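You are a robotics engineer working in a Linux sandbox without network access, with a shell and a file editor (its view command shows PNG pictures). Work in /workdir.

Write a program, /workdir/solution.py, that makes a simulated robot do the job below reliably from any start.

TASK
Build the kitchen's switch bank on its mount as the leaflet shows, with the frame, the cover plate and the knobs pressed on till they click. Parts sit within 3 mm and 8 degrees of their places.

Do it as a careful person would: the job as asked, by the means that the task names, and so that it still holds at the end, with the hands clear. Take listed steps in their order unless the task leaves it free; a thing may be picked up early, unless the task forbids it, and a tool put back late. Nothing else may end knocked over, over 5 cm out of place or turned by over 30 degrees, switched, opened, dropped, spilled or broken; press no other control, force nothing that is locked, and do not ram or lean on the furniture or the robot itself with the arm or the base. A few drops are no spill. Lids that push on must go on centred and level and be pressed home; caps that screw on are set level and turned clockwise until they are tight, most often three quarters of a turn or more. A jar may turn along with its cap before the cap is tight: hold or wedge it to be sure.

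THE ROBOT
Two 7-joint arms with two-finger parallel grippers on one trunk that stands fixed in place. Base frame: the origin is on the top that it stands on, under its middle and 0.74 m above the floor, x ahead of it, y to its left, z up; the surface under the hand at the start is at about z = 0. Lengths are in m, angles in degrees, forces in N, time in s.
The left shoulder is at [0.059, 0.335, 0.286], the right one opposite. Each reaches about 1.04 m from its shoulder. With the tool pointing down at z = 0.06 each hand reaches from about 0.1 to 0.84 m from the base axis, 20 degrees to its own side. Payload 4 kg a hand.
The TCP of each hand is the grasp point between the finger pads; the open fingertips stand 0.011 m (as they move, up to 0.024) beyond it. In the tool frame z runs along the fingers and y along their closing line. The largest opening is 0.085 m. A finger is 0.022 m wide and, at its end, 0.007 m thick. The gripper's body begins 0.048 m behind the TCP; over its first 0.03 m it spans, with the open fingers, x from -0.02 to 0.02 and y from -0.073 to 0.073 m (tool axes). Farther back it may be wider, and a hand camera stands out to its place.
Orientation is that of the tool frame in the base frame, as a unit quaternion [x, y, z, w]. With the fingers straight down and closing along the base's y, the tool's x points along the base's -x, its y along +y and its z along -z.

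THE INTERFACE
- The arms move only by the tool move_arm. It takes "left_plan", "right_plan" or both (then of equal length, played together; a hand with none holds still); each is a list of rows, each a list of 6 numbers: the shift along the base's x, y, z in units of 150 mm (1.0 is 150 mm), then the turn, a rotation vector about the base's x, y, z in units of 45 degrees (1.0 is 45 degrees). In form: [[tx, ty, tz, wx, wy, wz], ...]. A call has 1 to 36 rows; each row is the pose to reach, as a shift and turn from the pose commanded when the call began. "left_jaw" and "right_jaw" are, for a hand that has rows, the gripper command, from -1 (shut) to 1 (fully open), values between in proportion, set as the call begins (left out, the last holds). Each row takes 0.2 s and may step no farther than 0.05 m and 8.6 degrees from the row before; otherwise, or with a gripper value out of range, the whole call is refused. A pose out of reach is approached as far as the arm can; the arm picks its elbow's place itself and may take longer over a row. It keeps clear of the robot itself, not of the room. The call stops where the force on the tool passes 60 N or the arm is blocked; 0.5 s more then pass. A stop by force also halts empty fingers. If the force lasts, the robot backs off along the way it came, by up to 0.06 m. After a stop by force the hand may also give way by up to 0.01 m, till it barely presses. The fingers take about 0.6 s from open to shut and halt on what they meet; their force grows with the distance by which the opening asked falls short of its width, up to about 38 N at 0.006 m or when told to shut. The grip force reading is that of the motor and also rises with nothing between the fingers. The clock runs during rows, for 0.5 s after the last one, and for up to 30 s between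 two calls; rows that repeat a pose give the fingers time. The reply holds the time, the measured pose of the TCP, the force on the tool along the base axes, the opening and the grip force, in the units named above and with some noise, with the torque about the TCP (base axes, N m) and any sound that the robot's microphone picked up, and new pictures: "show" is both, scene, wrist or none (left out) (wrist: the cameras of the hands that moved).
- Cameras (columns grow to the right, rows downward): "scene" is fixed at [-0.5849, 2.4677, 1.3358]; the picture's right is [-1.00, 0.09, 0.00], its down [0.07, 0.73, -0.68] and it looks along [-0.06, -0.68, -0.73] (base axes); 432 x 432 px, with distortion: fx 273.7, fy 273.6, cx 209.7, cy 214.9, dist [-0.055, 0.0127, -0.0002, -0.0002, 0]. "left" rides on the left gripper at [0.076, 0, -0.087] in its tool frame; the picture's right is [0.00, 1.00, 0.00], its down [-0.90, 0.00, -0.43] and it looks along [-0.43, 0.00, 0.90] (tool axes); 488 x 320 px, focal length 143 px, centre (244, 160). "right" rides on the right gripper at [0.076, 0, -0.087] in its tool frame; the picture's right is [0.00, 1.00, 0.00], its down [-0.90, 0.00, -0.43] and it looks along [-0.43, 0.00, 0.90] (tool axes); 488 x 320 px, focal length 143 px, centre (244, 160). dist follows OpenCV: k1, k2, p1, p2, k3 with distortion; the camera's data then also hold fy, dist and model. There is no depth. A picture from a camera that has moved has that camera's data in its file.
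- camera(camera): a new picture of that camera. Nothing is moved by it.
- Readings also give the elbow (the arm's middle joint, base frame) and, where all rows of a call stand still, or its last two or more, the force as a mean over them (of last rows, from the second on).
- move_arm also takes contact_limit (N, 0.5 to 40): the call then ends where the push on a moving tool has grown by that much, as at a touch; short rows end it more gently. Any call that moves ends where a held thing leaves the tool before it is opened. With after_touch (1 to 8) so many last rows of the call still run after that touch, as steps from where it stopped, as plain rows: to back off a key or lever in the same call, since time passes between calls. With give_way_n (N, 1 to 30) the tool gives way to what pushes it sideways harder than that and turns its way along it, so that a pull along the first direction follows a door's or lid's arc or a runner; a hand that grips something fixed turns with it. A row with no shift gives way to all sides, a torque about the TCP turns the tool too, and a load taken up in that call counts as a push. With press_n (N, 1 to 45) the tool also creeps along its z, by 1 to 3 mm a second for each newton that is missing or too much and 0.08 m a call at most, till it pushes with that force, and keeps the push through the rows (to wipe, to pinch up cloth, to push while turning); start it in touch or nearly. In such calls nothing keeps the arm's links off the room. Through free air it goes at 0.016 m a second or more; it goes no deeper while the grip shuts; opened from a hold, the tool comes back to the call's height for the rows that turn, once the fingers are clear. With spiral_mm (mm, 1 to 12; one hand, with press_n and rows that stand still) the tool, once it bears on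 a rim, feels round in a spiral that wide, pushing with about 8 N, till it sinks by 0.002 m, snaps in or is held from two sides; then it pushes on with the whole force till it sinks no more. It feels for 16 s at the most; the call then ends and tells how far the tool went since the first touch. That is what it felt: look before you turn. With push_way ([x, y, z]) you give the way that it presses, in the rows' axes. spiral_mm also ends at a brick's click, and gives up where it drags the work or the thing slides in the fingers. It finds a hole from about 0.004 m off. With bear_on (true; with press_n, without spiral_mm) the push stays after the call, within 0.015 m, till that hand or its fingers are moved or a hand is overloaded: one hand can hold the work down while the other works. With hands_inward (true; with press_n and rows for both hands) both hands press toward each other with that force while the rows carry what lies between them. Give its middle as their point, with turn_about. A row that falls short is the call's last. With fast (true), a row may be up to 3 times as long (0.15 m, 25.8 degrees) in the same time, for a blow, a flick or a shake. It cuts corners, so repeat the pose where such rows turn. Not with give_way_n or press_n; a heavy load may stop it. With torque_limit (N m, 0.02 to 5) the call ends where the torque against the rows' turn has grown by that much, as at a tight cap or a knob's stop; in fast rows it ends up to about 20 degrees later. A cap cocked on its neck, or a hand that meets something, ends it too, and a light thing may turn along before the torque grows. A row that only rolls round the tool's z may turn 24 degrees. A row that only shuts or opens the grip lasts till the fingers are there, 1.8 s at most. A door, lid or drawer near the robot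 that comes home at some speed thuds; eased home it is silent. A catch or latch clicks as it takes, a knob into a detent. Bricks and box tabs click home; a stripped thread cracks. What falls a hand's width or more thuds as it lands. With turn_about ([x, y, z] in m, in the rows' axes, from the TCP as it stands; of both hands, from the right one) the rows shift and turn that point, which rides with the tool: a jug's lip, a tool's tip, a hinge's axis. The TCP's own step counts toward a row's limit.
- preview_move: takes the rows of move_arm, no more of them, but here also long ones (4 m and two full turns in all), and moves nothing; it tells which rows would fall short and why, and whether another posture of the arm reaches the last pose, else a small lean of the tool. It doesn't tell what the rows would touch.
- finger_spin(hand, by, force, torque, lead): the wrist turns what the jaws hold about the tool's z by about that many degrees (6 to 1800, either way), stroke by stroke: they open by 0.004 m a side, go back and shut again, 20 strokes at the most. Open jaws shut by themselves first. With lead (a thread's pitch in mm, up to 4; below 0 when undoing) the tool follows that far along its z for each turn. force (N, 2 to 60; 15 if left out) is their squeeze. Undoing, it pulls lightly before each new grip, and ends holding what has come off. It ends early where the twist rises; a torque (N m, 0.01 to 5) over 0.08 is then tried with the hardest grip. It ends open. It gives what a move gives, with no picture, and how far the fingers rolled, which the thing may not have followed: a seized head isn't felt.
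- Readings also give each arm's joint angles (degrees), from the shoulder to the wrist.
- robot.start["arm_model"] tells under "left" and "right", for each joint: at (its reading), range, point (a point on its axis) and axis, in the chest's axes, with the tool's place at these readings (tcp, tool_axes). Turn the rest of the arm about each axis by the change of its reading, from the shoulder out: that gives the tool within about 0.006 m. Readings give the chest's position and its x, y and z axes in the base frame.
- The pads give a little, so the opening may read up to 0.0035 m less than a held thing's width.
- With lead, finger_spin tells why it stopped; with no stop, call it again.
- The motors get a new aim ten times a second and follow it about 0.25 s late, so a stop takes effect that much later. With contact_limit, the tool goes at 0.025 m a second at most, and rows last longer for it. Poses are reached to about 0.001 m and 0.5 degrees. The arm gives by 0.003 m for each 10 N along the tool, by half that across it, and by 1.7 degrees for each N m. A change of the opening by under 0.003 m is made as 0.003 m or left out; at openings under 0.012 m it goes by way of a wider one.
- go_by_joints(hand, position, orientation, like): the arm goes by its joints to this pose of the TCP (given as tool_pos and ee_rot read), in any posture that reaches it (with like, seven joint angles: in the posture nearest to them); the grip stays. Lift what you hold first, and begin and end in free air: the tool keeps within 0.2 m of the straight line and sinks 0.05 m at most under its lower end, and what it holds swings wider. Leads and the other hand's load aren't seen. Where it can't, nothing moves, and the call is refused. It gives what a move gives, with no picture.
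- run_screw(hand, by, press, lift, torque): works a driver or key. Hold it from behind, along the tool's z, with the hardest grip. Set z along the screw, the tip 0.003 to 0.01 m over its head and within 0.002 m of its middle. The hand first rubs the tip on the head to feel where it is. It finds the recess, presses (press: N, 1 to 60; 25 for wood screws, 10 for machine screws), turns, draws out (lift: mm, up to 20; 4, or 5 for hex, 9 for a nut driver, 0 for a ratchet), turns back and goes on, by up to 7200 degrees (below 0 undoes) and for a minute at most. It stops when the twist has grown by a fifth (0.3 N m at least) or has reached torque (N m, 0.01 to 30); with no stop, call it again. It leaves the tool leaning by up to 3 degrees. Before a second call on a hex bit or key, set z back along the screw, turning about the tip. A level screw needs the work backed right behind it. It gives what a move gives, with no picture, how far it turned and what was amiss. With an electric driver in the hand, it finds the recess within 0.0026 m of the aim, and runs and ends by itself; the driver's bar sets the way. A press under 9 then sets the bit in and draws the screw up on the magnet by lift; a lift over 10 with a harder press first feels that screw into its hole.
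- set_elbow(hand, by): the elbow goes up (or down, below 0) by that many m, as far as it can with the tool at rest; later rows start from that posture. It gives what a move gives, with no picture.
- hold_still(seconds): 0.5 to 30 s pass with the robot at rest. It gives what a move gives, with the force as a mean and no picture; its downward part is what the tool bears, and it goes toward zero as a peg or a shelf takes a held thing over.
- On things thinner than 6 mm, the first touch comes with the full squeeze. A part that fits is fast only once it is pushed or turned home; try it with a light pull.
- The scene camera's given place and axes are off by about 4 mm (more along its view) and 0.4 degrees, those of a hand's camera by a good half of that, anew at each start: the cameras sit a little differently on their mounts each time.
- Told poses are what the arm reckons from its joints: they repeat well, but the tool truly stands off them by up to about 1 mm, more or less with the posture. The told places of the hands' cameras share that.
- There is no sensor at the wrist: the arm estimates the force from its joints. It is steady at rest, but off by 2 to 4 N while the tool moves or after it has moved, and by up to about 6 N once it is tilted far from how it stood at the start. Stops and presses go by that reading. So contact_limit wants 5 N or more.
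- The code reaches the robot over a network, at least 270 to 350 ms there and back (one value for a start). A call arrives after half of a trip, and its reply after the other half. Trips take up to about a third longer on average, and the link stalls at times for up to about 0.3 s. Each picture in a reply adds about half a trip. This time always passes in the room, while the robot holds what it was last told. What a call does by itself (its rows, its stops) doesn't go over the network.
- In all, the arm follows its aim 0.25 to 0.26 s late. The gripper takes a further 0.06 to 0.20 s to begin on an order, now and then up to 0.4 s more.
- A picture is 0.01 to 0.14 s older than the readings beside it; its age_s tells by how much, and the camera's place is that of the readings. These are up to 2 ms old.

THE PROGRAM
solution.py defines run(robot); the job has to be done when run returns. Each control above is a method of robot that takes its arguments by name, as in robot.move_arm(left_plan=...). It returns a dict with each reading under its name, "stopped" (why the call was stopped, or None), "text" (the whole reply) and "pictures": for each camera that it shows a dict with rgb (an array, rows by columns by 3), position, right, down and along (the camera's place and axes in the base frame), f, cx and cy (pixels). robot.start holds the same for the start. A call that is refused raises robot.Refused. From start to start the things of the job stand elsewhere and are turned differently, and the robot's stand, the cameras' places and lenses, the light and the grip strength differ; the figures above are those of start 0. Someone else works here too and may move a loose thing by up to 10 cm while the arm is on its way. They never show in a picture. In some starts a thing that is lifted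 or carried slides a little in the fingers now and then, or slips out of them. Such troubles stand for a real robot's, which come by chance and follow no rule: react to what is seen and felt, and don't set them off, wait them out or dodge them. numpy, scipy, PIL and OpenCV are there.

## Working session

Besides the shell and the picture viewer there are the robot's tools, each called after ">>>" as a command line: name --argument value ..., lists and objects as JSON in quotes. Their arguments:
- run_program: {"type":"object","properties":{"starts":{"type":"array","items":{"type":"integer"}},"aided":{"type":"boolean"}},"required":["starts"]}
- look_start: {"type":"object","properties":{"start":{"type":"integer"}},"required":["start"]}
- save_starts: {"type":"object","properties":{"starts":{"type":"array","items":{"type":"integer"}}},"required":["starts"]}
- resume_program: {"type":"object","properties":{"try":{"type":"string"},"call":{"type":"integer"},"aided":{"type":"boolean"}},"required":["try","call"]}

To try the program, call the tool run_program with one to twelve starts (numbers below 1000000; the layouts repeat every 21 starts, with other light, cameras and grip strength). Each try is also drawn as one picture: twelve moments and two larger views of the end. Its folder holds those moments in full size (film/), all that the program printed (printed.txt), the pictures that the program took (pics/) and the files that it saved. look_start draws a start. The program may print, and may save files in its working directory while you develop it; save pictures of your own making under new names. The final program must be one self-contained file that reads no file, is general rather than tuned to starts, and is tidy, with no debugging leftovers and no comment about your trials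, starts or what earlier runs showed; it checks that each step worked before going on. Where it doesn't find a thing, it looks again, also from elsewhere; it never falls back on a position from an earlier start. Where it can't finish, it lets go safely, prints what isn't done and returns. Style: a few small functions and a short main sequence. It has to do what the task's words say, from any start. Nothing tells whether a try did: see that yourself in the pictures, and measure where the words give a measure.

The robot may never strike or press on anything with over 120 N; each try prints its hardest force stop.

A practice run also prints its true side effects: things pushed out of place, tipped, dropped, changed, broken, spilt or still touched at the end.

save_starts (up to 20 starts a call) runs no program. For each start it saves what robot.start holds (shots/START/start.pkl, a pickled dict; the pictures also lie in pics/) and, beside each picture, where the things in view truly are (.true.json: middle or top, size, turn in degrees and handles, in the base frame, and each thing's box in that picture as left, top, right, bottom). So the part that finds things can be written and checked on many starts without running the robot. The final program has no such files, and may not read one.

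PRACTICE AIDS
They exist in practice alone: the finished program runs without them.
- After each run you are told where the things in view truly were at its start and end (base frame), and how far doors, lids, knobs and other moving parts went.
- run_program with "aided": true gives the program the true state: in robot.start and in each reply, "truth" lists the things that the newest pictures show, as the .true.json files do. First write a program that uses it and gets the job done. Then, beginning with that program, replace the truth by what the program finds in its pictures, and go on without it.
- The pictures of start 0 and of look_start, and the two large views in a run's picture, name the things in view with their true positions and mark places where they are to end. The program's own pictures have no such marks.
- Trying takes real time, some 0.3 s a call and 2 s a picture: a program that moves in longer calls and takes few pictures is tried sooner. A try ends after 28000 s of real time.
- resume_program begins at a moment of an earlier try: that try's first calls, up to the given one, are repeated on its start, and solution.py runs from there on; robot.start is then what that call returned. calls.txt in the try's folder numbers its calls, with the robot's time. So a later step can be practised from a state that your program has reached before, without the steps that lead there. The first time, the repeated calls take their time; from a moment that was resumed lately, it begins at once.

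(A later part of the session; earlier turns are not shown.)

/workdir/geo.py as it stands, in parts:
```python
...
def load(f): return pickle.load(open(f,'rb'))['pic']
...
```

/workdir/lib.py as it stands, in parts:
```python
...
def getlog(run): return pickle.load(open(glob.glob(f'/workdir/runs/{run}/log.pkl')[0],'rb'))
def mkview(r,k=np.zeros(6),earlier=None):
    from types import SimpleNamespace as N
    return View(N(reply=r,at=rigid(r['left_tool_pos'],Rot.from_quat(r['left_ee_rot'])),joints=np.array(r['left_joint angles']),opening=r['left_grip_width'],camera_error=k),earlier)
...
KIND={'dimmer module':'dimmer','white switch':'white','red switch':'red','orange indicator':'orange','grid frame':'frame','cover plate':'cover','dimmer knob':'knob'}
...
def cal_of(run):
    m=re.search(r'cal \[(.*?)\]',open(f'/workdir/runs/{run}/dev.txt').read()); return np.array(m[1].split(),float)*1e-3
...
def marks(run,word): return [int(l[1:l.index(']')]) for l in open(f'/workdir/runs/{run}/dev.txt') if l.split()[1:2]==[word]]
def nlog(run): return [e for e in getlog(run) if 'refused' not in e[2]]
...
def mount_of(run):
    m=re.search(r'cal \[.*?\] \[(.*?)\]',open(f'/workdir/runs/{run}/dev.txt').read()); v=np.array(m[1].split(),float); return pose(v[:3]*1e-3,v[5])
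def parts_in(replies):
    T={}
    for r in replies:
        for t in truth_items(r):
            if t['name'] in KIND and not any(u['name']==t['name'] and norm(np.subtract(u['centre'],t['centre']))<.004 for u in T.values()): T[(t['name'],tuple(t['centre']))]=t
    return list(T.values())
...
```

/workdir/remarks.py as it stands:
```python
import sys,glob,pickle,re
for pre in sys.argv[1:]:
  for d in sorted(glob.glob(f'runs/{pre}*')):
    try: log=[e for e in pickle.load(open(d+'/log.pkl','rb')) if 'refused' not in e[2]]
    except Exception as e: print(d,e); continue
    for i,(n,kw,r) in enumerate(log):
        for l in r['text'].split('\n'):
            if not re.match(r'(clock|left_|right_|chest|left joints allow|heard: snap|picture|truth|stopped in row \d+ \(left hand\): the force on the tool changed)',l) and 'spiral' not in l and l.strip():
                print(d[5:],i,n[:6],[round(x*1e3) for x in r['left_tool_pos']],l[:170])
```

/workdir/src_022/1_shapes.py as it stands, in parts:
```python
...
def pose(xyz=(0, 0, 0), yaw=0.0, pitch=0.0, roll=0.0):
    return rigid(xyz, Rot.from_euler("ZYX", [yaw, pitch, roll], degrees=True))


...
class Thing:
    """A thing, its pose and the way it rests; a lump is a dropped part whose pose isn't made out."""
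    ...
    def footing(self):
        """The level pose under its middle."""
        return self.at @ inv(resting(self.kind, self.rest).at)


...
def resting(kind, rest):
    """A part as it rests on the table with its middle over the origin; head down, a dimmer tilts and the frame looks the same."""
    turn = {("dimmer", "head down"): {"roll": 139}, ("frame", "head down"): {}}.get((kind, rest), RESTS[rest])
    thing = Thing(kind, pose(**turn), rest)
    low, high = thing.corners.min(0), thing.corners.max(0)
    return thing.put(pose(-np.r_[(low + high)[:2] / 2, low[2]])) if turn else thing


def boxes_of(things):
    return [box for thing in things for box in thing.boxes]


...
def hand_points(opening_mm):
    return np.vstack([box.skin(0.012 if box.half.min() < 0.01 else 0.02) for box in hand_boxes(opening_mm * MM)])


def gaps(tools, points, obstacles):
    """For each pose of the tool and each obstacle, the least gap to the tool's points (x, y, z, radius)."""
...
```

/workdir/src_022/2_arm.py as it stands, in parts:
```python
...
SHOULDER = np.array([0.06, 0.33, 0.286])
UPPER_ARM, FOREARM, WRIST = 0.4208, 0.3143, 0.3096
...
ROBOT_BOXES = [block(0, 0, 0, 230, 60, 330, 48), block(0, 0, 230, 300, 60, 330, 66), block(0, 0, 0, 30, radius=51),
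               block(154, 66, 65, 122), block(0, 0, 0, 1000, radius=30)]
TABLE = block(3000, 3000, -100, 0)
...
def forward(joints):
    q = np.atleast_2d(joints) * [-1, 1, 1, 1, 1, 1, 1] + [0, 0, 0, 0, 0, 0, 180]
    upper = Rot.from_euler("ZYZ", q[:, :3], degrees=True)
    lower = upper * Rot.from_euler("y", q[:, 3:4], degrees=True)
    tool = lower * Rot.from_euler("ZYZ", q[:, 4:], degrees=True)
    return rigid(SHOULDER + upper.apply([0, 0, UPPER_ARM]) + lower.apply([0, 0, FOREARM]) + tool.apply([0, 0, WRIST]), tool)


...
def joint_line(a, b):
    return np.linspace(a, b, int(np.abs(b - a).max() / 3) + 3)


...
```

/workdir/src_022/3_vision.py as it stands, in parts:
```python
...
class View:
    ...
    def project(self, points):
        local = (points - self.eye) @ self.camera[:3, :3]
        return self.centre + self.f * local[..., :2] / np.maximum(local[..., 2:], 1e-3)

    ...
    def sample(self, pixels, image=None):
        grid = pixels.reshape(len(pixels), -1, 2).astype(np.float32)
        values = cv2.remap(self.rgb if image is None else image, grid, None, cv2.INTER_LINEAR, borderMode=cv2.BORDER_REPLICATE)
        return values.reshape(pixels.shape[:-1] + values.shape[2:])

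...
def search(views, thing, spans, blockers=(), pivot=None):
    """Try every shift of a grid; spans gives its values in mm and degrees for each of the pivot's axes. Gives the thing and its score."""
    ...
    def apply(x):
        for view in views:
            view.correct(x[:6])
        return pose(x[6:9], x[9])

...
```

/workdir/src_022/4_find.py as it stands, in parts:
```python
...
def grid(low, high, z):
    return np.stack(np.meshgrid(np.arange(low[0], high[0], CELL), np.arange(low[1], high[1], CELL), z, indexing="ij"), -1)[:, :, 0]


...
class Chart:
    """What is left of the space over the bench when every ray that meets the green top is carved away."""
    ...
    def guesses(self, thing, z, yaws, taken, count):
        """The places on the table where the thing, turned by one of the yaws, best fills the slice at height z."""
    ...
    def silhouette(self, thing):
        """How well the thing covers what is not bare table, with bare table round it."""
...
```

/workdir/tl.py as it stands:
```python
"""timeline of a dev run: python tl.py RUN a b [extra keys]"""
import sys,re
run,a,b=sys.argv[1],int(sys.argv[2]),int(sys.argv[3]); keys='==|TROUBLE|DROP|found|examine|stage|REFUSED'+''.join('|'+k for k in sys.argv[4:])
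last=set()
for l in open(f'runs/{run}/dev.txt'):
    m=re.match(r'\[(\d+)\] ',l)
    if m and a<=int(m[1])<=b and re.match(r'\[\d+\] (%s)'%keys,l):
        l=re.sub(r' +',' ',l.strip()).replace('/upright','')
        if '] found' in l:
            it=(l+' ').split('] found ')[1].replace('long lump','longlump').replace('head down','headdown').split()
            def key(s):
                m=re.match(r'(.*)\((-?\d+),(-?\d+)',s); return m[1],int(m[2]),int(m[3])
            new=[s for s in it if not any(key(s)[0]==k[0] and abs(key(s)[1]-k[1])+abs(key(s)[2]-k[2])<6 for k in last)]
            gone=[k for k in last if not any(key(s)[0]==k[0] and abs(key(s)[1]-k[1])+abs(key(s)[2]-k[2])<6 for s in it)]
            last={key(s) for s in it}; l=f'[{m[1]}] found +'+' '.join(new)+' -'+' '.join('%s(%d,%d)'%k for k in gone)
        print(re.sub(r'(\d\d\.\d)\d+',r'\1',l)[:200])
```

View /workdir/v/a.png

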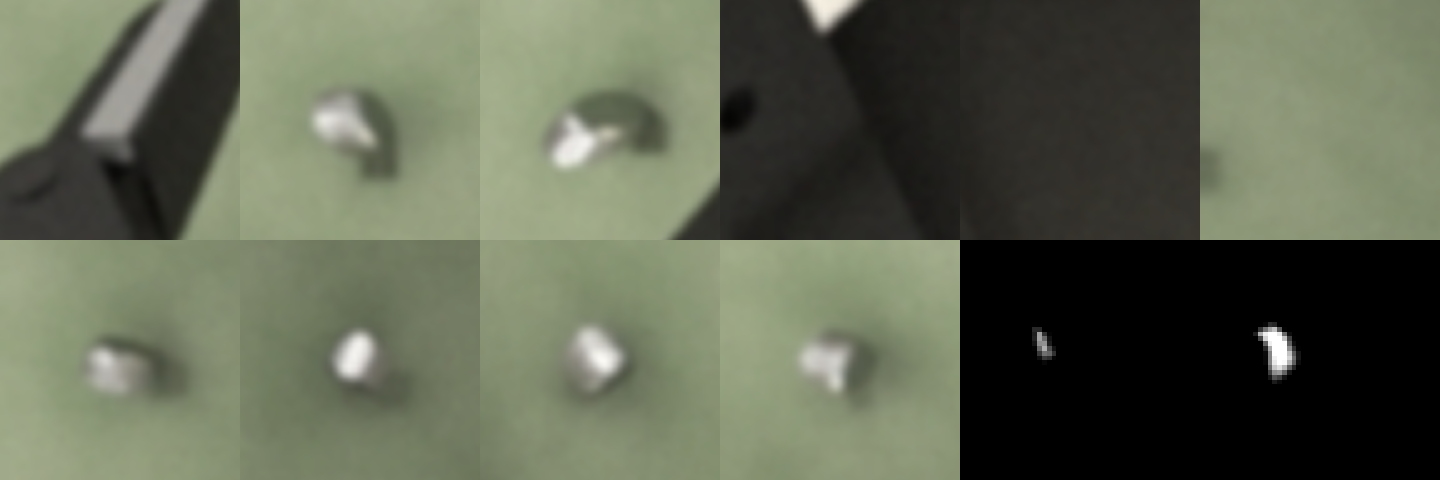

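```bash
cd /workdir && cat > t_soft_data.py <<'E'
"""collect STOCK situations with upset small parts: views (replies) + truth"""
from lib import *
import sys
out=[]
for d in sorted(glob.glob('runs/023*/log.pkl')+glob.glob('runs/015*/log.pkl')):
    run=d.split('/')[1]; log=nlog(run); k=cal_of(run); M=mount_of(run); done=set()
    for n in marks(run,'STOCK'):
        rs=[]; i=n
        while len(rs)<10 and i>n-60:
            if 'left' in (log[i][2].get('pictures') or {}): rs.append(log[i][2])
            i-=1
        P=parts_in(rs); up=[t for t in P if t['tilt']>20 and t['centre'][2]<.025 and 'frame' not in t['name'] and 'cover' not in t['name']]
        key=tuple(sorted((round(t['centre'][0]*100),round(t['centre'][1]*100)) for t in up))
        if not up or key in done: continue
        done.add(key)
        out.append(dict(run=run,n=n,k=k,M=M,rs=[{x:(y if x!='pictures' else {'left':y['left']}) for x,y in r.items() if x in('pictures','left_tool_pos','left_ee_rot','left_joint angles','left_grip_width')} for r in rs[::-1]],parts=P,up=up))
    print(run,len(out))
pickle.dump(out,open('soft.pk','wb'))
E
OMP_NUM_THREADS=1 python t_soft_data.py | tail -3; cat > t_soft.py <<'E'
from lib import *
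data=pickle.load(open('soft.pk','rb')); res={}
for d in data:
    vs=[mkview(r,d['k']) for r in d['rs']]; ch=Chart(vs,d['M'])
    for z in (.011,.015):
        pts=ch.floor+(0,0,z)
        free=np.sort([v.sample(v.project(pts),b)*np.clip((0.75-norm(pts-v.eye,axis=2))/0.3,0,1) for v,b in zip(vs,ch.bare)],0)
        for name,F in (('max',free[-1]),('2nd',free[-2]),('top3',free[-3:].mean(0))):
            S=np.float32(np.clip(1.25-1.5*F,0,1))
            r=norm(grid((-.03,-.03),(.031,.031),0),axis=2)
            for rr,(a,b) in ((.006,(.016,.022)),):
                ins,ring_=r<rr,(r>a)&(r<b)
                sc=cv2.filter2D(S,-1,np.float32(ins/ins.sum()-ring_/ring_.sum()))
                for t in d['up']:
                    dist=norm(ch.floor[...,:2]-t['centre'][:2],axis=2)
                    if (dist<.008).any(): res.setdefault((t['name'][-4:]=='knob',z,name),[]).append(sc[dist<.008].max())
for k,v in sorted(res.items()): print(k,len(v),np.sort(v)[:12],np.median(v))
E
OMP_NUM_THREADS=1 python t_soft.py | cut -c1-200
```

```text
023_start4 77
023_start6 86
023_start9 94
(False, 0.011, '2nd') 54 [0.23 0.26 0.26 0.36 0.42 0.42 0.48 0.48 0.48 0.49 0.5  0.53] 0.62542707
(False, 0.011, 'max') 54 [0.26 0.28 0.31 0.45 0.57 0.59 0.6  0.61 0.62 0.62 0.62 0.63] 0.68849564
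(False, 0.011, 'top3') 54 [0.19 0.21 0.27 0.34 0.4  0.42 0.42 0.44 0.46 0.48 0.49 0.5 ] 0.61403733
(False, 0.015, '2nd') 54 [0.23 0.24 0.26 0.34 0.42 0.43 0.47 0.48 0.48 0.48 0.5  0.55] 0.6124171
(False, 0.015, 'max') 54 [0.29 0.29 0.32 0.42 0.5  0.56 0.57 0.59 0.6  0.61 0.62 0.62] 0.663813
(False, 0.015, 'top3') 54 [0.2  0.21 0.24 0.34 0.39 0.42 0.42 0.43 0.47 0.49 0.49 0.49] 0.6030837
(True, 0.011, '2nd') 48 [0.67 0.75 0.92 0.93 0.93 0.93 0.94 0.94 0.96 0.97 0.97 0.97] 0.9963181
(True, 0.011, 'max') 48 [0.43 0.48 0.61 0.64 0.67 0.69 0.72 0.76 0.76 0.78 0.79 0.8 ] 0.9063073
(True, 0.011, 'top3') 48 [0.65 0.74 0.75 0.82 0.85 0.85 0.89 0.92 0.94 0.94 0.94 0.94] 0.98211634
(True, 0.015, '2nd') 48 [0.68 0.79 0.96 0.97 0.98 0.99 0.99 0.99 1.   1.   1.   1.  ] 1.0
(True, 0.015, 'max') 48 [0.69 0.82 0.9  0.91 0.91 0.94 0.96 0.97 0.97 0.98 0.98 0.98] 0.99764967
(True, 0.015, 'top3') 48 [0.67 0.76 0.78 0.83 0.92 0.97 0.98 0.98 0.99 0.99 0.99 0.99] 1.0
```

```bash
cd /workdir && cat > t_soft2.py <<'E'
from lib import *
data=pickle.load(open('soft.pk','rb')); res={}
for d in data:
    vs=[mkview(r,d['k']) for r in d['rs']]; ch=Chart(vs,d['M'])
    known=[Thing('mount',d['M'])]+[Thing(KIND[t['name']],pose((*t['centre'][:2],0),t['yaw']+90)) for t in d['parts'] if t not in d['up'] and t['centre'][2]<.025]
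    taken=boxes_of(known)+ROBOT_BOXES
    for t in d['up']:
        knob=t['name'][-4:]=='knob'; like=resting('knob' if knob else 'white','flat')
        G=list(ch.guesses(like,.015,range(0,180,45),taken,25))
        G=[(g,s,ch.silhouette(g),norm(g.footing[:2,3]-t['centre'][:2])<.012,any(norm(g.footing[:2,3]-u['centre'][:2])<.025 for u in d['up'])) for g,s in G]
        tr=[x for x in G if x[3]]; junk=[x for x in G if not x[4]]
        if not tr: print('MISS',d['run'],d['n'],t['name'],t['centre'],t['tilt']); continue
        x=tr[0]; r1=sum(j[1]>x[1] for j in junk); r2=sum(j[1]+j[2]>x[1]+x[2] for j in junk)
        res.setdefault(knob,[]).append((x[1],x[2],r1,r2,max(j[1]+j[2] for j in junk)))
        if r2>0: print(d['run'],d['n'],t['name'],t['centre'],round(float(x[1]),2),round(float(x[2]),2),r1,r2,[((j[0].footing[:2,3]*1e3).round().tolist()) for j in junk if j[1]+j[2]>x[1]+x[2]][:3])
for k,v in res.items():
    v=np.array(v); print(k,len(v),'fill',np.sort(v[:,0])[:6],'sil',np.sort(v[:,1])[:6],'sum',np.sort(v[:,0]+v[:,1])[:8],'r1',np.sort(v[:,2])[-8:],'r2',np.sort(v[:,3])[-8:],'junk',np.percentile(v[:,4],[10,50,90]))
E
OMP_NUM_THREADS=1 python t_soft2.py | cut -c1-260 | tail -32
```

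```text
015_start11 179 dimmer module [0.199, 0.625, 0.016] 0.48 0.11 2 1 [[487.0, 531.0]]
015_start11 389 dimmer module [0.122, 0.594, 0.016] 0.43 0.16 9 1 [[487.0, 533.0]]
MISS 015_start12 88 dimmer module [0.432, 0.644, 0.016] 84
015_start12 342 dimmer module [0.458, 0.329, 0.018] 0.44 0.12 5 1 [[525.0, 678.0]]
015_start14 154 dimmer module [0.371, 0.488, 0.016] 0.4 0.15 24 7 [[-7.0, 332.0], [211.0, -52.0], [537.0, 530.0]]
015_start14 1139 dimmer knob [0.395, 0.263, 0.01] 0.61 0.09 2 1 [[673.0, 46.0]]
015_start14 1197 dimmer knob [0.395, 0.263, 0.01] 0.54 0.08 4 8 [[673.0, 46.0], [673.0, -14.0], [49.0, 46.0]]
015_start7 993 dimmer knob [0.097, 0.386, 0.01] 0.62 0.02 2 5 [[673.0, 60.0], [583.0, 62.0], [-19.0, 302.0]]
015_start7 1382 dimmer knob [0.03, 0.651, 0.01] 0.64 0.0 2 5 [[585.0, 60.0], [673.0, 60.0], [99.0, 288.0]]
023_start0 85 dimmer module [0.174, 0.629, 0.016] 0.45 0.11 8 5 [[-9.0, 330.0], [211.0, -52.0], [533.0, 548.0]]
023_start0 645 orange indicator [0.369, 0.213, 0.016] 0.41 0.19 20 2 [[-7.0, 330.0], [527.0, 544.0]]
023_start9 519 red switch [0.648, 0.52, 0.017] 0.42 0.01 16 16 [[277.0, 759.0], [-7.0, 331.0], [635.0, 39.0]]
023_start9 580 red switch [0.655, 0.518, 0.017] 0.4 0.02 23 15 [[277.0, 759.0], [635.0, 41.0], [-5.0, 331.0]]
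MISS 023_start9 747 red switch [0.667, 0.522, 0.017] 91
023_start9 1247 red switch [0.681, 0.546, 0.017] 0.55 -0.0 1 5 [[673.0, -7.0], [-7.0, 331.0], [211.0, -53.0]]
MISS 023_start9 1485 red switch [0.689, 0.549, 0.016] 91
False 53 fill [0.4  0.4  0.41 0.42 0.43 0.44] sil [-0.    0.01  0.02  0.11  0.11  0.11] sum [0.42 0.43 0.55 0.55 0.55 0.56 0.58 0.59] r1 [ 5.  7.  8.  9. 16. 20. 23. 24.] r2 [ 1.  1.  2.  5.  5.  7. 15. 16.] junk [0.57 0.59 0.62]
True 48 fill [0.54 0.61 0.62 0.62 0.64 0.72] sil [0.   0.02 0.07 0.08 0.09 0.09] sum [0.62 0.64 0.64 0.7  0.74 0.87 0.89 0.91] r1 [1. 1. 1. 1. 2. 2. 2. 4.] r2 [0. 0. 0. 0. 1. 5. 5. 8.] junk [0.69 0.76 0.84]
```

```bash
cd /workdir && cat > t_ways.py <<'E'
from lib import *
import sys
rows=[]
for d in sorted(sum((glob.glob(f'runs/{p}*/log.pkl') for p in sys.argv[1:]),[])):
    run=d.split('/')[1]; log=nlog(run); spot=None
    for l in open(f'runs/{run}/dev.txt'):
        w=l.split()
        if len(w)<3: continue
        if w[1]=='examine': spot=np.array(re.search(r'examine \[(.*?)\]',l)[1].split(),float)*1e-3; a=int(w[0][1:-1])
        if w[1]=='ways' and spot is not None:
            b=int(w[0][1:-1]); P=[t for t in parts_in([e[2] for e in log[a:b+1]]) if norm(np.array(t['centre'][:2])-spot[:2])<.02]
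            ways={m[0]:float(m[1]) for m in re.findall(r'(\w+/[a-z ]+?) (-?\d\.\d+)',l.split('ways ')[1])}
            t=P[0] if P else None
            rows.append((run,b,t and KIND[t['name']],t and t['tilt'],t and t['centre'][2],ways,t and norm(np.array(t['centre'][:2])-spot[:2])))
pickle.dump(rows,open('ways.pk','wb'))
E
OMP_NUM_THREADS=1 python t_ways.py 023 021 022; python - <<'E' | cut -c1-250
import pickle,numpy as np
np.set_printoptions(precision=2,suppress=True,linewidth=240)
rows=pickle.load(open('/workdir/ways.pk','rb'))
for name,f in (('up',lambda t:t<20),('flat',lambda t:60<t<120),('down',lambda t:t>160)):
    R=[r for r in rows if r[2]=='knob' and f(r[3]) and 'knob/flat' in r[5]]
    print('knob',name,len(R),sorted((round(r[5]['knob/upright'],2),round(r[5]['knob/flat'],2)) for r in R)[::max(1,len(R)//14)])
    print('   diff',np.sort([r[5]['knob/upright']-r[5]['knob/flat'] for r in R]))
R=[r for r in rows if r[2] is None]; print('nothing',len(R),np.sort([max(r[5].values()) for r in R])[-25:])
bad=0
for r in rows:
    if r[2] and r[2]!='knob':
        best=max(r[5],key=r[5].get); kind='dimmer' if r[2]=='dimmer' else 'white'
        rest='upright' if r[3]<20 else 'head down' if r[3]>125 else 'flat' if r[4]<.0135 else 'edgeways'
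        if best!=kind+'/'+rest or r[5][best]<.4: print(r[0],r[1],r[2],r[3],r[4],best,r[5][best],r[5].get(kind+'/'+rest),round(r[6]*1e3)); bad+=1
print(bad,'of',sum(bool(r[2] and r[2]!='knob') for r in rows))
E
```

```text
knob up 9 [(0.62, 0.44), (0.72, 0.52), (0.74, 0.5), (0.75, 0.49), (0.76, 0.47), (0.77, 0.51), (0.84, 0.47), (0.87, 0.56), (0.88, 0.49)]
   diff [0.18 0.2  0.24 0.26 0.26 0.29 0.31 0.37 0.39]
knob flat 28 [(0.28, 0.34), (0.31, 0.4), (0.34, 0.53), (0.36, 0.53), (0.39, 0.43), (0.4, 0.4), (0.4, 0.44), (0.42, 0.39), (0.42, 0.46), (0.43, 0.52), (0.44, 0.53), (0.46, 0.42), (0.47, 0.52), (0.49, 0.53)]
   diff [-0.19 -0.17 -0.11 -0.09 -0.09 -0.09 -0.09 -0.07 -0.06 -0.06 -0.05 -0.05 -0.04 -0.04 -0.04 -0.04 -0.04 -0.04 -0.02 -0.01 -0.01 -0.01 -0.01  0.    0.02  0.02  0.03  0.04]
knob down 8 [(0.78, 0.41), (0.82, 0.48), (0.84, 0.51), (0.85, 0.49), (0.85, 0.5), (0.85, 0.52), (0.86, 0.49), (0.9, 0.55)]
   diff [0.33 0.33 0.34 0.35 0.35 0.36 0.37 0.37]
nothing 194 [0.28 0.29 0.32 0.32 0.35 0.38 0.4  0.4  0.4  0.41 0.41 0.41 0.41 0.42 0.44 0.69 0.7  0.7  0.71 0.72 0.72 0.72 0.73 0.8  0.88]
023_start0 94 dimmer 84 0.016 dimmer/upright 0.38 None 6
023_start0 221 white 0 0.019 dimmer/upright 0.62 None 2
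023_start0 287 white 0 0.019 dimmer/upright 0.63 None 0
023_start0 654 orange 84 0.016 white/upright 0.56 None 1
023_start11 94 dimmer 87 0.012 dimmer/flat 0.36 0.36 11
023_start11 103 dimmer 87 0.012 dimmer/flat -0.33 -0.33 16
023_start11 296 dimmer 139 0.018 dimmer/upright 0.3 None 4
023_start11 344 dimmer 139 0.018 dimmer/upright 0.35 None 6
023_start11 382 dimmer 139 0.017 dimmer/upright 0.32 None 6
023_start11 445 dimmer 139 0.018 dimmer/upright 0.32 None 4
023_start11 482 dimmer 139 0.018 dimmer/upright 0.32 None 4
023_start11 528 dimmer 139 0.018 dimmer/upright 0.35 None 2
023_start11 598 dimmer 84 0.016 dimmer/upright 0.28 None 4
023_start11 651 dimmer 84 0.016 dimmer/upright 0.38 None 1
023_start11 691 dimmer 84 0.016 dimmer/upright 0.39 None 4
023_start11 1124 red 84 0.016 white/upright 0.54 None 2
023_start12 126 dimmer 87 0.012 dimmer/flat 0.35 0.35 13
023_start12 220 white 0 0.019 dimmer/upright 0.61 None 3
023_start12 298 white 0 0.019 dimmer/upright 0.61 None 2
023_start4 154 red 0 0.019 dimmer/upright 0.62 None 2
023_start4 207 red 0 0.019 dimmer/upright 0.63 None 1
023_start4 275 red 0 0.019 dimmer/upright 0.63 None 1
023_start4 379 dimmer 87 0.012 dimmer/flat 0.39 0.39 11
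023_start4 389 dimmer 87 0.012 dimmer/flat 0.24 0.24 12
023_start4 661 orange 84 0.016 white/upright 0.56 None 3
023_start6 172 white 0 0.019 dimmer/upright 0.64 None 3
023_start6 185 dimmer 87 0.012 dimmer/flat 0.35 0.35 9
023_start6 233 white 0 0.019 dimmer/upright 0.64 None 3
023_start6 296 white 0 0.019 dimmer/upright 0.66 None 3
023_start9 1261 red 91 0.017 knob/flat 0.27 None 10
023_start9 1449 red 91 0.016 knob/flat 0.28 None 11
31 of 91
```

```bash
cd /workdir && sed -i "s/l.split('ways ')\[1\]/l.split('ways ',1)[1]/" t_ways.py && OMP_NUM_THREADS=1 python t_ways.py 023 021 022; cat > t_ways2.py <<'E'
import pickle,numpy as np
np.set_printoptions(precision=2,suppress=True,linewidth=240)
rows=pickle.load(open('/workdir/ways.pk','rb'))
for name,f in (('up',lambda t:t<20),('flat',lambda t:60<t<120),('down',lambda t:t>160)):
    R=[r for r in rows if r[2]=='knob' and f(r[3]) and 'knob/flat' in r[5]]
    print('knob',name,len(R),'diff',np.sort([r[5]['knob/upright']-r[5]['knob/flat'] for r in R])[[0,-1]],'vs module',np.sort([max(r[5]['knob/upright'],r[5]['knob/flat'])-max([v for k,v in r[5].items() if 'knob' not in k]+[0]) for r in R])[:4],'min',np.sort([max(r[5].values()) for r in R])[:6])
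print('nothing',[(r[0][4:],r[1],max(r[5],key=r[5].get),max(r[5].values())) for r in rows if r[2] is None and max(r[5].values())>.34])
bad=0
for r in rows:
    if r[2] and r[2]!='knob':
        best=max(r[5],key=r[5].get); kind='dimmer' if r[2]=='dimmer' else 'white'
        rest='upright' if r[3]<20 else 'head down' if r[3]>125 else 'flat' if r[4]<.0135 else 'edgeways'
        if best!=kind+'/'+rest or r[5][best]<.4: print(r[0],r[1],r[2],r[3],r[4],best,r[5][best],r[5].get(kind+'/'+rest),round(r[6]*1e3)); bad+=1
print(bad,'of',sum(bool(r[2] and r[2]!='knob') for r in rows))
E
python t_ways2.py | cut -c1-900;  python tl.py 023_start11 60 900 dragged placed | grep -vE "REFUSED|examine" | cut -c1-150 | head -60
```

```text
knob up 9 diff [0.18 0.39] vs module [0.62 0.72 0.74 0.75] min [0.62 0.72 0.74 0.75 0.76 0.77]
knob flat 28 diff [-0.19  0.04] vs module [0.34 0.35 0.4  0.4 ] min [0.34 0.35 0.4  0.4  0.4  0.4 ]
knob down 8 diff [0.33 0.37] vs module [0.78 0.82 0.84 0.85] min [0.78 0.82 0.84 0.85 0.85 0.85]
nothing [('start16', 295, 'knob/flat', 0.35), ('start12', 1424, 'knob/upright', 0.8), ('start6', 1007, 'knob/upright', 0.88), ('start6', 1387, 'knob/upright', 0.72), ('start6', 1463, 'knob/upright', 0.73), ('start6', 1526, 'knob/upright', 0.72), ('start6', 1588, 'knob/upright', 0.69), ('start6', 1641, 'knob/upright', 0.71), ('start6', 1716, 'knob/upright', 0.7), ('start6', 1753, 'knob/upright', 0.72), ('start6', 1812, 'knob/upright', 0.7), ('start9', 825, 'knob/flat', 0.4), ('start9', 914, 'knob/flat', 0.41), ('start9', 1004, 'knob/flat', 0.42), ('start9', 1103, 'knob/flat', 0.44), ('start9', 1173, 'knob/flat', 0.41), ('start9', 1378, 'knob/flat', 0.41), ('start9', 1649, 'knob/flat', 0.38), ('start9', 1705, 'knob/flat', 0.4), ('start9', 1765, 'knob/flat', 0.41), ('start9',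 1921, 'knob/flat', 0.4)]
023_start11 94 dimmer 87 0.012 dimmer/flat 0.36 0.36 11
023_start11 103 dimmer 87 0.012 white/head down -0.32 -0.33 16
023_start12 126 dimmer 87 0.012 white/head down 0.4 0.35 13
023_start4 379 dimmer 87 0.012 white/flat 0.46 0.39 11
023_start4 389 dimmer 87 0.012 dimmer/flat 0.24 0.24 12
023_start6 185 dimmer 87 0.012 white/flat 0.43 0.35 9
023_start9 1261 red 91 0.017 knob/flat 0.27 0.13 10
023_start9 1449 red 91 0.016 knob/flat 0.28 0.22 11
8 of 91
[61] DROP dimmer 0.0 [171.5 543.5 148.8]
[61] TROUBLE dropped for practice
[103] found +leaflet(478,341,1) cover(397,338,0) dimmer/flat(240,603,-176) lump(259,608,0) red(403,580,125) white(271,521,-105) orange(450,358,-4) whi
[103] stage upright [153.4 600.9 0. 0. 0. -45. ] lean 48.0
[103] == dimmer flat [ 240.4 603.0 0. 0. 0. -176.3] width 0.032 lean -39.0 cost 3.7956
[109] TROUBLE it is no longer where it was
[145] found +dimmer/flat(177,566,-85) -lump(259,608) dimmer/flat(240,603)
[145] stage flat [249.4 600.9 0. 0. -0. -90. ] lean 12.0
[145] == drag dimmer [177.4 565.5 -0. 0. 0. -85.3] [0.03 0. ] lean 17.9 -55.3
[151] dragged tcp [202.8 564.4 49.8] F [-4.8, 1.4, 7.6] w 0.0 off [23.9 0.9 -1. ]
[186] found +dimmer/flat(202,568,-86) -dimmer/flat(177,566)
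[186] stage flat [105.4 600.9 0. 0. -0. 45. ] lean 12.0
[186] == dimmer flat [201.5 568.2 -0. 0. 0. -85.7] width 0.0446 lean 12.0 cost 3.4886
[252] found +dimmer/flat(104,601,46) -dimmer/flat(202,568)
[252] stage upright [ 9.41 600.9 0. 0. 0. 0. ] lean 72.0
[252] == dimmer flat [104.4 601.1 -0. 0. -0. 45.9] width 0.032 lean -15.0 cost 9.287
[263] TROUBLE it slipped out of the fingers
[296] found +dimmer/headdown(134,594,-69) -dimmer/flat(104,601)
[296] stage head down [225.4 600.9 0. -0. -0. -45. ] lean 12.0
[296] == dimmer head down [133.5 593.7 -0. 0. -0. -68.5] width 0.0428 lean 12.0 cost 1.72
[344] found +dimmer/headdown(226,601,-45) -dimmer/headdown(134,594)
[344] stage head down [129.4 600.9 0. -0. -0. -45. ] lean 12.0
[344] == drag dimmer [226.1 601.1 -0. 0. -0. -45.1] [0.02 0.01] lean 18.0 -60.1
[382] found + -
[382] stage head down [129.4 600.9 0. -0. -0. -45. ] lean 12.0
[382] == dimmer head down [226.1 600.9 -0. -0. -0. -43.9] width 0.0428 lean 12.0 cost 1.9015
[445] found +dimmer/headdown(129,602,-44) -dimmer/headdown(226,601)
[445] stage head down [225.4 600.9 0. -0. 0. -90. ] lean 12.0
[445] == drag dimmer [129.3 602.1 -0. 0. 0. -43.7] [0.03 0. ] lean 17.9 -43.7
[482] found + -
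[482] stage head down [225.4 600.9 0. -0. 0. -90. ] lean 12.0
[482] == dimmer head down [131.5 603.1 -0. -0. 0. -45.2] width 0.0428 lean 12.0 cost 2.5338
[528] found +dimmer/headdown(227,601,-91) -dimmer/headdown(132,603)
[528] == dimmer upright [370.9 499.8 -0. 0. -0. 57.8 ] width 0.032 lean 35.9 cost 1.9611
[551] placed [ 0. 1. 1. 0. 0. -0.] 0.4649 0.4513 [([0.205, 0.431, 0.048], 90.0, 0)]
[551] stage edgeways [129.4 600.9 0. -0. 0. 45. ] lean 13.0
[551] == dimmer head down [227.3 600.6 0. 0. 0. -90.5] width 0.024 lean -42.0 cost 7.274
[598] found +dimmer/edgeways(129,601,44) -dimmer(371,500) dimmer/headdown(227,601)
[598] stage upright [225.4 600.9 0. 0. 0. 90. ] lean -30.0
[598] == dimmer edgeways [129.3 601.4 -0. 0. -0. 44.4 ] width 0.024 lean 54.0 cost 8.598
[615] TROUBLE no clear way for the arm
[651] found +dimmer/edgeways(224,602,44) -dimmer/edgeways(129,601)
[651] stage upright [129.4 600.9 0. 0. 0. 90. ] lean -30.0
[651] == drag dimmer [224.3 601.8 -0. 0. -0. 43.9] [0.03 0. ] lean 17.9 -61.0
[691] found + -
[691] stage upright [129.4 600.9 0. 0. 0. 90. ] lean -30.0
[691] == dimmer edgeways [224.1 602.0 -0. 0. -0. 43.5 ] width 0.024 lean 54.0 cost 4.5519
[756] found +dimmer(128,601,90) -dimmer/edgeways(224,602)
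[756] == dimmer upright [128.2 601.2 -0. -0. -0. 90.4] width 0.032 lean 24.0 cost 1.9347
[779] placed [ 0. 1. 0. 0. 0. -0.] 0.4321 0.4265 [([0.205, 0.405, 0.048], 90.0, 0)]
[779] == dimmer upright [318.1 623.5 -0. 0. -0. 156.4] width 0.032 lean 30.0 cost 3.8022
[806] placed [-0. 1. 0. 0. 0. -0.] 0.4307 0.4272 [([0.204, 0.38, 0.048], -90.0, 0)]
[806] stage upright [177.4 48.9 0. 0. 0. 0. ] lean 30.0
[806] == dimmer upright [132.8 240.4 -0. -0. -0. 99.6] width 0.0315 lean 29.9 cost 5.5707
[852] found +dimmer(179,51,163) -dimmer(128,601) dimmer(318,624) dimmer(133,240)
[852] stage upright [297.4 48.9 0. 0. 0. 45. ] lean 12.0
[852] == dimmer upright [178.7 51.4 -0. -0. -0. 163.2] width 0.032 lean 11.9 cost 0.9133
[898] found +dimmer(292,44,14) -dimmer(179,51)
[898] == dimmer upright [291.6 44.4 -0. 0. -0. 14.3] width 0.032 lean 35.9 cost 1.7338
```

```bash
cd /workdir && cat > t_ref_data.py <<'E'
from lib import *
out=[]
for d in sorted(glob.glob('runs/02*/log.pkl')+glob.glob('runs/015*/log.pkl')):
    run=d.split('/')[1]; n=0
    for name,kw,r in getlog(run):
        if name=='go_by_joints': out.append((run,n,q,np.array(kw['like']),'refused' in r,w,None if 'refused' in r else np.array(r['left_joint angles']),r.get('stopped')))
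        if 'refused' not in r: n+=1; q=np.array(r['left_joint angles']); w=r['left_grip_width']
pickle.dump(out,open('ref.pk','wb')); print(len(out),sum(o[4] for o in out))
E
OMP_NUM_THREADS=1 python t_ref_data.py; cat > t_ref.py <<'E'
from lib import *
data=pickle.load(open('ref.pk','rb')); seen=set(); rows=[]
def links(line):
    q=line*[-1,1,1,1,1,1,1]; up=Rot.from_euler('ZYZ',q[:,:3],degrees=True); lo=up*Rot.from_euler('y',q[:,3:4],degrees=True)
    e=SHOULDER+up.apply([0,0,UPPER_ARM]); w=e+lo.apply([0,0,FOREARM]); return e,w
for run,n,a,b,ref,w,got,st in data:
    key=(tuple((a/4).round()),tuple((b/4).round()),ref)
    if key in seen: continue
    seen.add(key); line=joint_line(a,b); T=forward(line); e,wr=links(line)
    g=gaps(T,hand_points(round(w*1e3)),ROBOT_BOXES+[TABLE]).min(0)
    s=np.linspace(0,1,12)[:,None,None]
    arm=np.concatenate([SHOULDER+s*(e-SHOULDER),e+s*(wr-e)]); mast=norm(arm[...,:2],axis=-1).min()
    dev=0 if ref else np.abs(got-b).max()
    rows.append((ref,min(g[:2]),min(g[2:5]),g[5],mast,dev,np.abs(b-a).max(),run,n,a,b))
pickle.dump(rows,open('ref2.pk','wb'))
A=np.array([r[1:7] for r in rows if not r[0]],float); R=[r for r in rows if r[0]]
print(len(A),len(R)); print('accepted percentiles base, mast-hand, table, arm-mast'); print(np.percentile(A[:,:4],[0,.2,1,3,10],axis=0)*1e3); print('dev',np.percentile(A[:,4],[50,90,99,100]))
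B=np.array([r[1:7] for r in R],float)
print('arm-mast of refused',np.sort(B[:,3]*1e3).round()[::4])
rest=[r for r in R if r[4]>.085]; print(len(rest))
for r in rest[::max(1,len(rest)//36)]: print(r[7][4:],r[8],(np.array(r[1:5])*1e3).round(),r[9].round().astype(int),r[10].round().astype(int))
E
OMP_NUM_THREADS=1 python t_ref.py | cut -c1-200
```

```text
12827 1616
6808 293
accepted percentiles base, mast-hand, table, arm-mast
[[ -8.15   1.05  30.07   0.24]
 [  1.73   8.89  34.64   3.59]
 [  7.36  16.45  42.99  13.04]
 [ 20.21  27.09  48.23  80.61]
 [ 36.71  50.    50.   169.43]]
dev [  1.37   3.3    9.3  154.03]
arm-mast of refused [  1.   2.   3.   3.   4.   4.   4.   5.   5.   6.   6.   6.   6.   6.   7.   7.   7.   8.   8.   8.   8.   9.   9.   9.   9.  10.  10.  10.  11.  12.  12.  12.  13.  13.  14.  15.
  20.  22.  24.  26.  27.  30.  34.  38.  39.  41.  42.  43.  47.  52.  59.  64.  74.  86.  92. 102. 108. 114. 114. 120. 121. 124. 150. 217. 297. 320. 321. 323. 335. 335. 335.]
69
start14 377 [  0. 168.  44. 316.] [ -5  42 -68 130  43  61 144] [ 10  41 -11 133  14  57   3]
start14 379 [  7.  50.  60. 322.] [  26   38   52  132  -11   63 -139] [  26   45   45  137  -16   50 -138]
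start14 415 [  6.  50.  60. 321.] [  27   38   53  132  -11   62 -139] [  26   45   45  137  -16   50 -138]
start14 452 [  6.  50.  60. 321.] [  27   38   53  132  -11   63 -139] [  25   45   45  137  -16   50 -138]
start14 525 [  6.  50.  60. 321.] [  27   41   50  136  -13   54 -137] [  26   45   45  137  -16   50 -138]
start14 562 [  7.  50.  60. 323.] [  26   42   50  136  -13   55 -137] [  25   45   45  137  -16   50 -138]
start14 633 [ -1.  50.  44. 320.] [ -6  42 -69 131  44  60 145] [  9  41 -11 133  14  57   4]
start14 635 [  6.  50.  60. 321.] [  27   38   53  132  -10   62 -139] [  26   45   45  137  -16   50 -138]
start14 672 [  6.  50.  60. 322.] [  27   41   50  136  -13   54 -137] [  26   45   45  137  -16   50 -138]
start14 707 [ -0. 171.  44. 320.] [ -6  42 -68 130  43  61 145] [  9  41 -11 133  14  57   3]
start7 315 [ 50.  50.  69. 335.] [ -12   40   48  138   21   35 -133] [-64  35   0 121  46  56  27]
start7 316 [ 50.  50.  69. 335.] [  -9   34   53  138   22   40 -131] [-65  37   0 124  50  52  22]
start7 1003 [  7.  37.  34. 127.] [ 47  46 -44 130  26  54 141] [-66  46 -29 132  18  59 147]
start7 1039 [  5.  50.  62. 335.] [ -30   46   46  132  -22   67 -145] [ -33   49   42  133  -23   61 -145]
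start7 1074 [  1.  28.  33. 108.] [ 50  47 -45 130  25  53 138] [-85  42 -31 135  15  54 136]
start7 1107 [  1.  36.  33. 126.] [ 47  46 -44 130  26  54 141] [-58  47 -43 136  29  60 146]
start7 1140 [  9.  31.  34. 112.] [ 49  46 -45 130  26  53 139] [-82  62 -34 122  18  73 138]
start7 1173 [  6.  32.  33. 119.] [ 48  46 -44 130  26  54 140] [-73  50 -41 132  24  62 136]
start7 1209 [  6.  50.  62. 335.] [ -41   60   48  124  -26   80 -141] [ -43   63   46  125  -27   75 -140]
start7 1246 [  5.  50.  56. 335.] [ -54   32   38  127  -14   75 -146] [ -60   44   29  134  -21   58 -140]
start0 609 [ 50.  57.  62. 116.] [ 53  48 -13  91 -24  60 133] [ 80  63 -22  51   6  89 144]
start0 609 [ 50.  57.  63. 120.] [ 53  48 -13  91 -24  60 133] [ 79  64 -11  53 -12  91 141]
start0 609 [ 50.  57.  62. 116.] [ 53  48 -13  91 -24  60 133] [ 80  59 -12  59  -7  82 139]
start0 609 [ 50.  57.  61. 108.] [ 53  48 -13  91 -24  60 133] [ 81  67 -33  45  19  96 151]
start11 610 [ 50.  50.  74. 334.] [  15   46   64  137   25   29 -124] [-41  33   0 105  20  66  29]
start11 611 [ 50.  50.  75. 331.] [  20   41   70  136   26   34 -120] [-40  36   0 106  20  64  27]
start11 612 [105.  50.  69. 310.] [  33   33   82  139   30   42 -119] [-39  37   0 110  22  60  24]
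start11 1492 [ 50.  50.  59. 335.] [  4  33   1 142  82  39   8] [   5   43   30  118   30   49 -139]
start11 1922 [ 85.  28.  51. 297.] [ 23  52 -41 122   8  59 140] [ 22  35   0 140 -64  47  -5]
start12 640 [ 50.  50.  58. 254.] [  8  41   0 110  31  62  22] [  51   40   32  115   26   55 -136]
start12 1811 [ 50.  50.  96. 186.] [ 52  61 -57  64  56  81 156] [ 65  59 -60  67  66  77 150]
start12 2100 [ 50.  34. 107.  86.] [ 52  61 -35  58  -3  74  99] [ 78  53 -55  80   9  89 124]
start12 2100 [ 50.  50. 107. 162.] [ 52  61 -35  58  -3  74  99] [ 69  44 -27  64  -9  65  73]
start12 2100 [ 50.  50. 107. 229.] [ 52  61 -35  58  -3  74  99] [ 57  52 -24  53 -23  69  64]
start12 2165 [ 50.  50.  96. 185.] [ 53  61 -56  64  56  81 157] [ 65  59 -60  66  66  77 150]
start12 2879 [ 50. 141.  74. 217.] [ 44  55 -27  72  -6  69 123] [ 60  50 -26  74  -6  61 123]
start4 946 [  4. 100.  58. 230.] [  57   41   46  128  -37   94 -162] [  17   59   35  138  -40   67 -146]
start4 1411 [ 47.  50.  56. 335.] [-107   31    2  137  -20   51   -4] [-135   49  -27  106  -20   62  140]
start4 1585 [50. 50. 50. 89.] [140  19 -48  63 -11  71  37] [ 96  19 -36  70  -9  72  -4]
start4 1585 [ 50.  50.  50. 114.] [140  19 -48  63 -11  71  37] [104  21 -37  59 -10  73  29]
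start4 1585 [ 50.  50.  50. 112.] [140  19 -48  63 -11  71  37] [105  21 -29  73 -11  68  -6]
start4 1585 [ 50.  50.  50. 150.] [140  19 -48  63 -11  71  37] [115  21 -26  72 -13  69  -9]
start4 1587 [50. 50. 50. 88.] [139  25  -6  63   3  74  51] [128  27  29  74  -3  82   0]
start6 1193 [ 69.  19.  65. 106.] [ 155   23   24  117    1   76 -165] [ 142   38   33  129   -7   51 -148]
start6 1348 [ 32.  18.  65. 104.] [ 164   25   43  128  -10   71 -166] [ 142   38   33  129   -7   51 -148]
start6 1354 [  3.  50.  58. 335.] [ -12   38   53  129  -12   73 -148] [ -15   49   41  134  -23   59 -144]
start6 1414 [  4.  50.  68. 335.] [ -74   50   56  124  -19   82 -139] [ -59   57   50  135  -33   71 -139]
start6 1492 [  3.  50.  68. 335.] [ -30   51   57  129  -26   82 -142] [ -34   57   50  131  -30   72 -139]
start6 1545 [ 61.  28.  86. 114.] [ 163   36   30   89   -7   99 -158] [ 146   35   35  128   -6   55 -150]
start6 1545 [ 55.  20.  81. 102.] [ 163   36   30   89   -7   99 -158] [ 144   35   36  131   -5   52 -149]
start6 1545 [54. 21. 85. 99.] [ 163   36   30   89   -7   99 -158] [ 148   29   42  134   -9   46 -144]
start6 1606 [ 32.  18.  65. 104.] [ 164   25   42  128   -9   71 -167] [ 142   38   33  129   -7   51 -148]
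start6 1732 [ 50.  50.  59. 114.] [112  33 -40 123  13  40 105] [124  46 -13  71  17  75  66]
start6 1780 [  5.  50.  68. 315.] [  28   48   41  127   -5   70 -146] [  31   57   36  130  -11   60 -146]
start6 1839 [50. 16. 62. 96.] [ 146   31   40  134  -11   45 -142] [ 160   17   31  118    4   52 -140]
start9 547 [ 50.  59.  63. 124.] [ 52  48 -13  92 -24  60 133] [ 79  63 -11  54 -12  90 142]
start9 547 [ 50.  58.  61. 114.] [ 52  48 -13  92 -24  60 133] [ 80  66 -33  46  19  95 152]
start9 694 [54. 40. 65. 86.] [ 95  28 -48 138  23  40 137] [ 59  31 -90 114  22  82 138]
start9 769 [ 50.  46.  64. 121.] [ 55  44  -4 102 -39  53 136] [ 79  63 -23  52   6  89 145]
start9 769 [ 50.  47.  64. 124.] [ 55  44  -4 102 -39  53 136] [ 79  63 -11  54 -12  90 142]
start9 769 [ 50.  47.  64. 121.] [ 55  44  -4 102 -39  53 136] [ 79  58 -12  60  -7  81 140]
start9 769 [ 50.  43.  62. 114.] [ 55  44  -4 102 -39  53 136] [ 80  66 -33  46  19  95 152]
start9 943 [50. 50. 50. 99.] [ 166   63  -23   27   21  109 -134] [117  56 -30  53  18  98 -66]
start9 943 [50. 50. 50. 92.] [ 166   63  -23   27   21  109 -134] [116  56 -31  52  18  98 -66]
start9 945 [ 50.  50.  50. 124.] [ 162   46  -12   52    7  104 -118] [ 122   46   -5   51    4  104 -108]
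start9 945 [ 50.  50.  50. 120.] [ 162   46  -12   52    7  104 -118] [ 121   47   -6   51    3  105 -117]
start9 1210 [ 50.  57.  63. 124.] [ 52  48 -13  92 -24  60 134] [ 79  63 -11  55 -12  90 142]
start9 1210 [ 50.  57.  62. 120.] [ 52  48 -13  92 -24  60 134] [ 79  58 -12  61  -7  81 140]
start9 1670 [ 50.  50.  50. 138.] [ 68  42 -43  64  30  87  90] [ 70  43 -41  59  29  91  89]
```

```bash
cd /workdir && cat > t_ref3.py <<'E'
from lib import *
data=pickle.load(open('ref.pk','rb'))
def links(line):
    q=np.atleast_2d(line)*[-1,1,1,1,1,1,1]; up=Rot.from_euler('ZYZ',q[:,:3],degrees=True); lo=up*Rot.from_euler('y',q[:,3:4],degrees=True)
    e=SHOULDER+up.apply([0,0,UPPER_ARM]); w=e+lo.apply([0,0,FOREARM]); return e,w
ok=[d for d in data if not d[4]]; Q=np.array([d[6] for d in ok]); e,w=links(Q); s=np.linspace(0,1,30)[:,None,None]
up=norm((SHOULDER+s*(e-SHOULDER))[...,:2],axis=-1).min(0); fo=norm((e+s*(w-e))[...,:2],axis=-1).min(0)
print('upper',np.unique((up*1e3).round())[:12]); print('fore',np.unique((fo*1e3).round())[:16])
print('wrist y min',np.unique((w[:,1]*1e3).round())[:10])
T=forward(Q); g=np.array([gaps([t],hand_points(round(d[5]*1e3)),ROBOT_BOXES)[0] for t,d in zip(T,ok)])
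print('hand-base',np.unique((g[:,:2].min(1)*1e3).round())[:10],'hand-mast',np.unique((g[:,2:].min(1)*1e3).round())[:10])
dev=np.array([np.abs(d[6]-d[3]).max() for d in ok])
for i in np.argsort(-dev)[:14]: print(ok[i][0][4:],ok[i][1],ok[i][2].round().astype(int),ok[i][3].round().astype(int),ok[i][6].round().astype(int),(ok[i][7] or '')[:50])
rows=pickle.load(open('ref2.pk','rb'))
print([(r[7][4:],r[8],int(r[9][0]),int(r[10][0])) for r in rows if not r[0] and r[4]<.07][::9])
E
OMP_NUM_THREADS=1 python t_ref3.py | cut -c1-700; grep -c . runs/023_start6/calls.txt; python remarks.py 023_start6 | cut -c1-220 | head -20
```

```text
upper [ 3.  4.  9. 13. 15. 17. 21. 24. 26. 32. 34. 37.]
fore [ 5.  7.  8.  9. 10. 11. 12. 13. 14. 15. 16. 17. 19. 20. 21. 24.]
wrist y min [-290. -280. -273. -272. -271. -266. -265. -264. -261. -260.]
hand-base [-8. -6. -5. -3. -2. -1. -0.  1.  2.  3.] hand-mast [ 5.  9. 10. 11. 12. 13. 14. 15. 16. 17.]
start11 2025 [  3  58 -36  84   6  83 141] [ 36  47   0  92 -15  80 -13] [  3  58 -36  84   6  83 141] stopped (left hand): the held thing left the tool;
start11 1611 [ -14   28   24  126   23   34 -120] [  81   17   31  137    9   47 -147] [   0   26   24  128   21   37 -124] stopped (left hand): the held thing left the tool;
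start2 526 [ 13  55 -66 116  48  77 146] [ 33  49  -3 120   5  73   0] [ 24  43 -35 122  24  62  64] stopped (left hand): the force on the tool passed 
start11 896 [  8  37 -19 107  -4  48 128] [-41   5   0 140 -18  48 145] [ -7  28 -13 117  -9  48 134] stopped (left hand): the held thing left the tool;
start12 1122 [ -2  34 -60 135  33  51 139] [-80  25 -22 113  -4  56 137] [-51  28 -41 124  11  50 140] stopped (left hand): the held thing left the tool;
start9 305 [ -1   1   7 134  -5  48  26] [-46   0   0 132   7  47 -79] [-20  -1  26 133   7  46 -78] 
start18 59 [-63  44 -45 104  28  65 148] [-84  15 -36 137  -5  44 142] [-67  38 -43 111  21  60 147] stopped (left hand): the held thing left the tool;
start9 733 [ -2   1   5 134  -5  48  26] [-46   0   0 132   7  47 -79] [-21   0  25 133   7  46 -79] 
start6 64 [-58  39   0  92   4  44 -34] [-54  19   0 123   6  34 -41] [-58  33   0 101   5  41 -36] stopped (left hand): the held thing left the tool;
start7 18 [  8   2   5 131  -7  48  91] [ -87    7 -102  139   -4   54  137] [-74   4 -83 137  -6  54 144] 
start12 1556 [-14   2   6 135 -19  50 122] [-100    7  -98  138   -4   54  138] [-85   6 -80 136  -4  54 142] 
start19 18 [  9   2   6 130  -7  48  91] [ -87    7 -102  139   -4   54  137] [-76   5 -84 137  -6  54 145] 
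start12 2221 [-16   3   4 135 -19  50 123] [-100    7  -98  138   -4   54  138] [-87   6 -81 137  -4  54 143] 
start8 18 [-14   0   7 132  -7  49 100] [-41   0   0 137 -10  56 153] [-24   0  17 138 -10  56 152] 
[('start11', 657, 80, 109), ('start2', 753, 80, 99), ('start2', 1247, 94, 101), ('start0', 1031, 115, 11), ('start11', 1905, 94, 94), ('start12', 1097, 122, 90), ('start12', 1214, 83, 90), ('start12', 1431, 68, 66), ('start12', 1813, 83, 80), ('start12', 2106, 101, 88), ('start12', 2944, 99, 118), ('start4', 1493, 143, 41), ('start6', 1345, 100, 111), ('start6', 1619, 148, 102), ('start9', 271, 100, 102), ('start9', 544, 104, 65), ('start9', 787, 147, 63), ('start9', 939, 108, 136), ('start9', 1137, 109, 102), ('start9', 1388, 90, 100), ('start9', 1945, 109, 98)]
1842
023_start6 1 move_a [67, 805, 260] right joints allow a turn about the tool's z of: [360.0, -40.0]
023_start6 64 go_by_ [308, 746, 110] stopped (left hand): the held thing left the tool; the commanded pose is now the measured one
023_start6 673 move_a [256, 454, 74] the left tool went since the first touch: [0.0008, -0.0008, 0.0003]
023_start6 673 move_a [256, 454, 74] stopped in row 11 (left hand): it sank and bears again, or is held from two sides; the commanded pose is now the measured one
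023_start6 1301 move_a [111, 402, 29] stopped in row 2 (left hand): the held thing left the tool; the commanded pose is now the measured one
023_start6 1552 move_a [125, 379, 48] left hand out of reach, approached as far as the arm can: row 3 (row 3: the arm would meet the robot's body; short by 0.017 m and 0.0 degrees)
023_start6 1553 move_a [125, 379, 48] left hand out of reach, approached as far as the arm can: row 1 (row 1: the arm would meet the robot's body; short by 0.017 m and 0.0 degrees)
023_start6 1669 move_a [131, 365, 51] left hand out of reach, approached as far as the arm can: row 3 (row 3: the arm would meet the robot's body; short by 0.023 m and 0.0 degrees)
023_start6 1670 move_a [131, 365, 51] left hand out of reach, approached as far as the arm can: row 1 (row 1: the arm would meet the robot's body; short by 0.023 m and 0.0 degrees)
```

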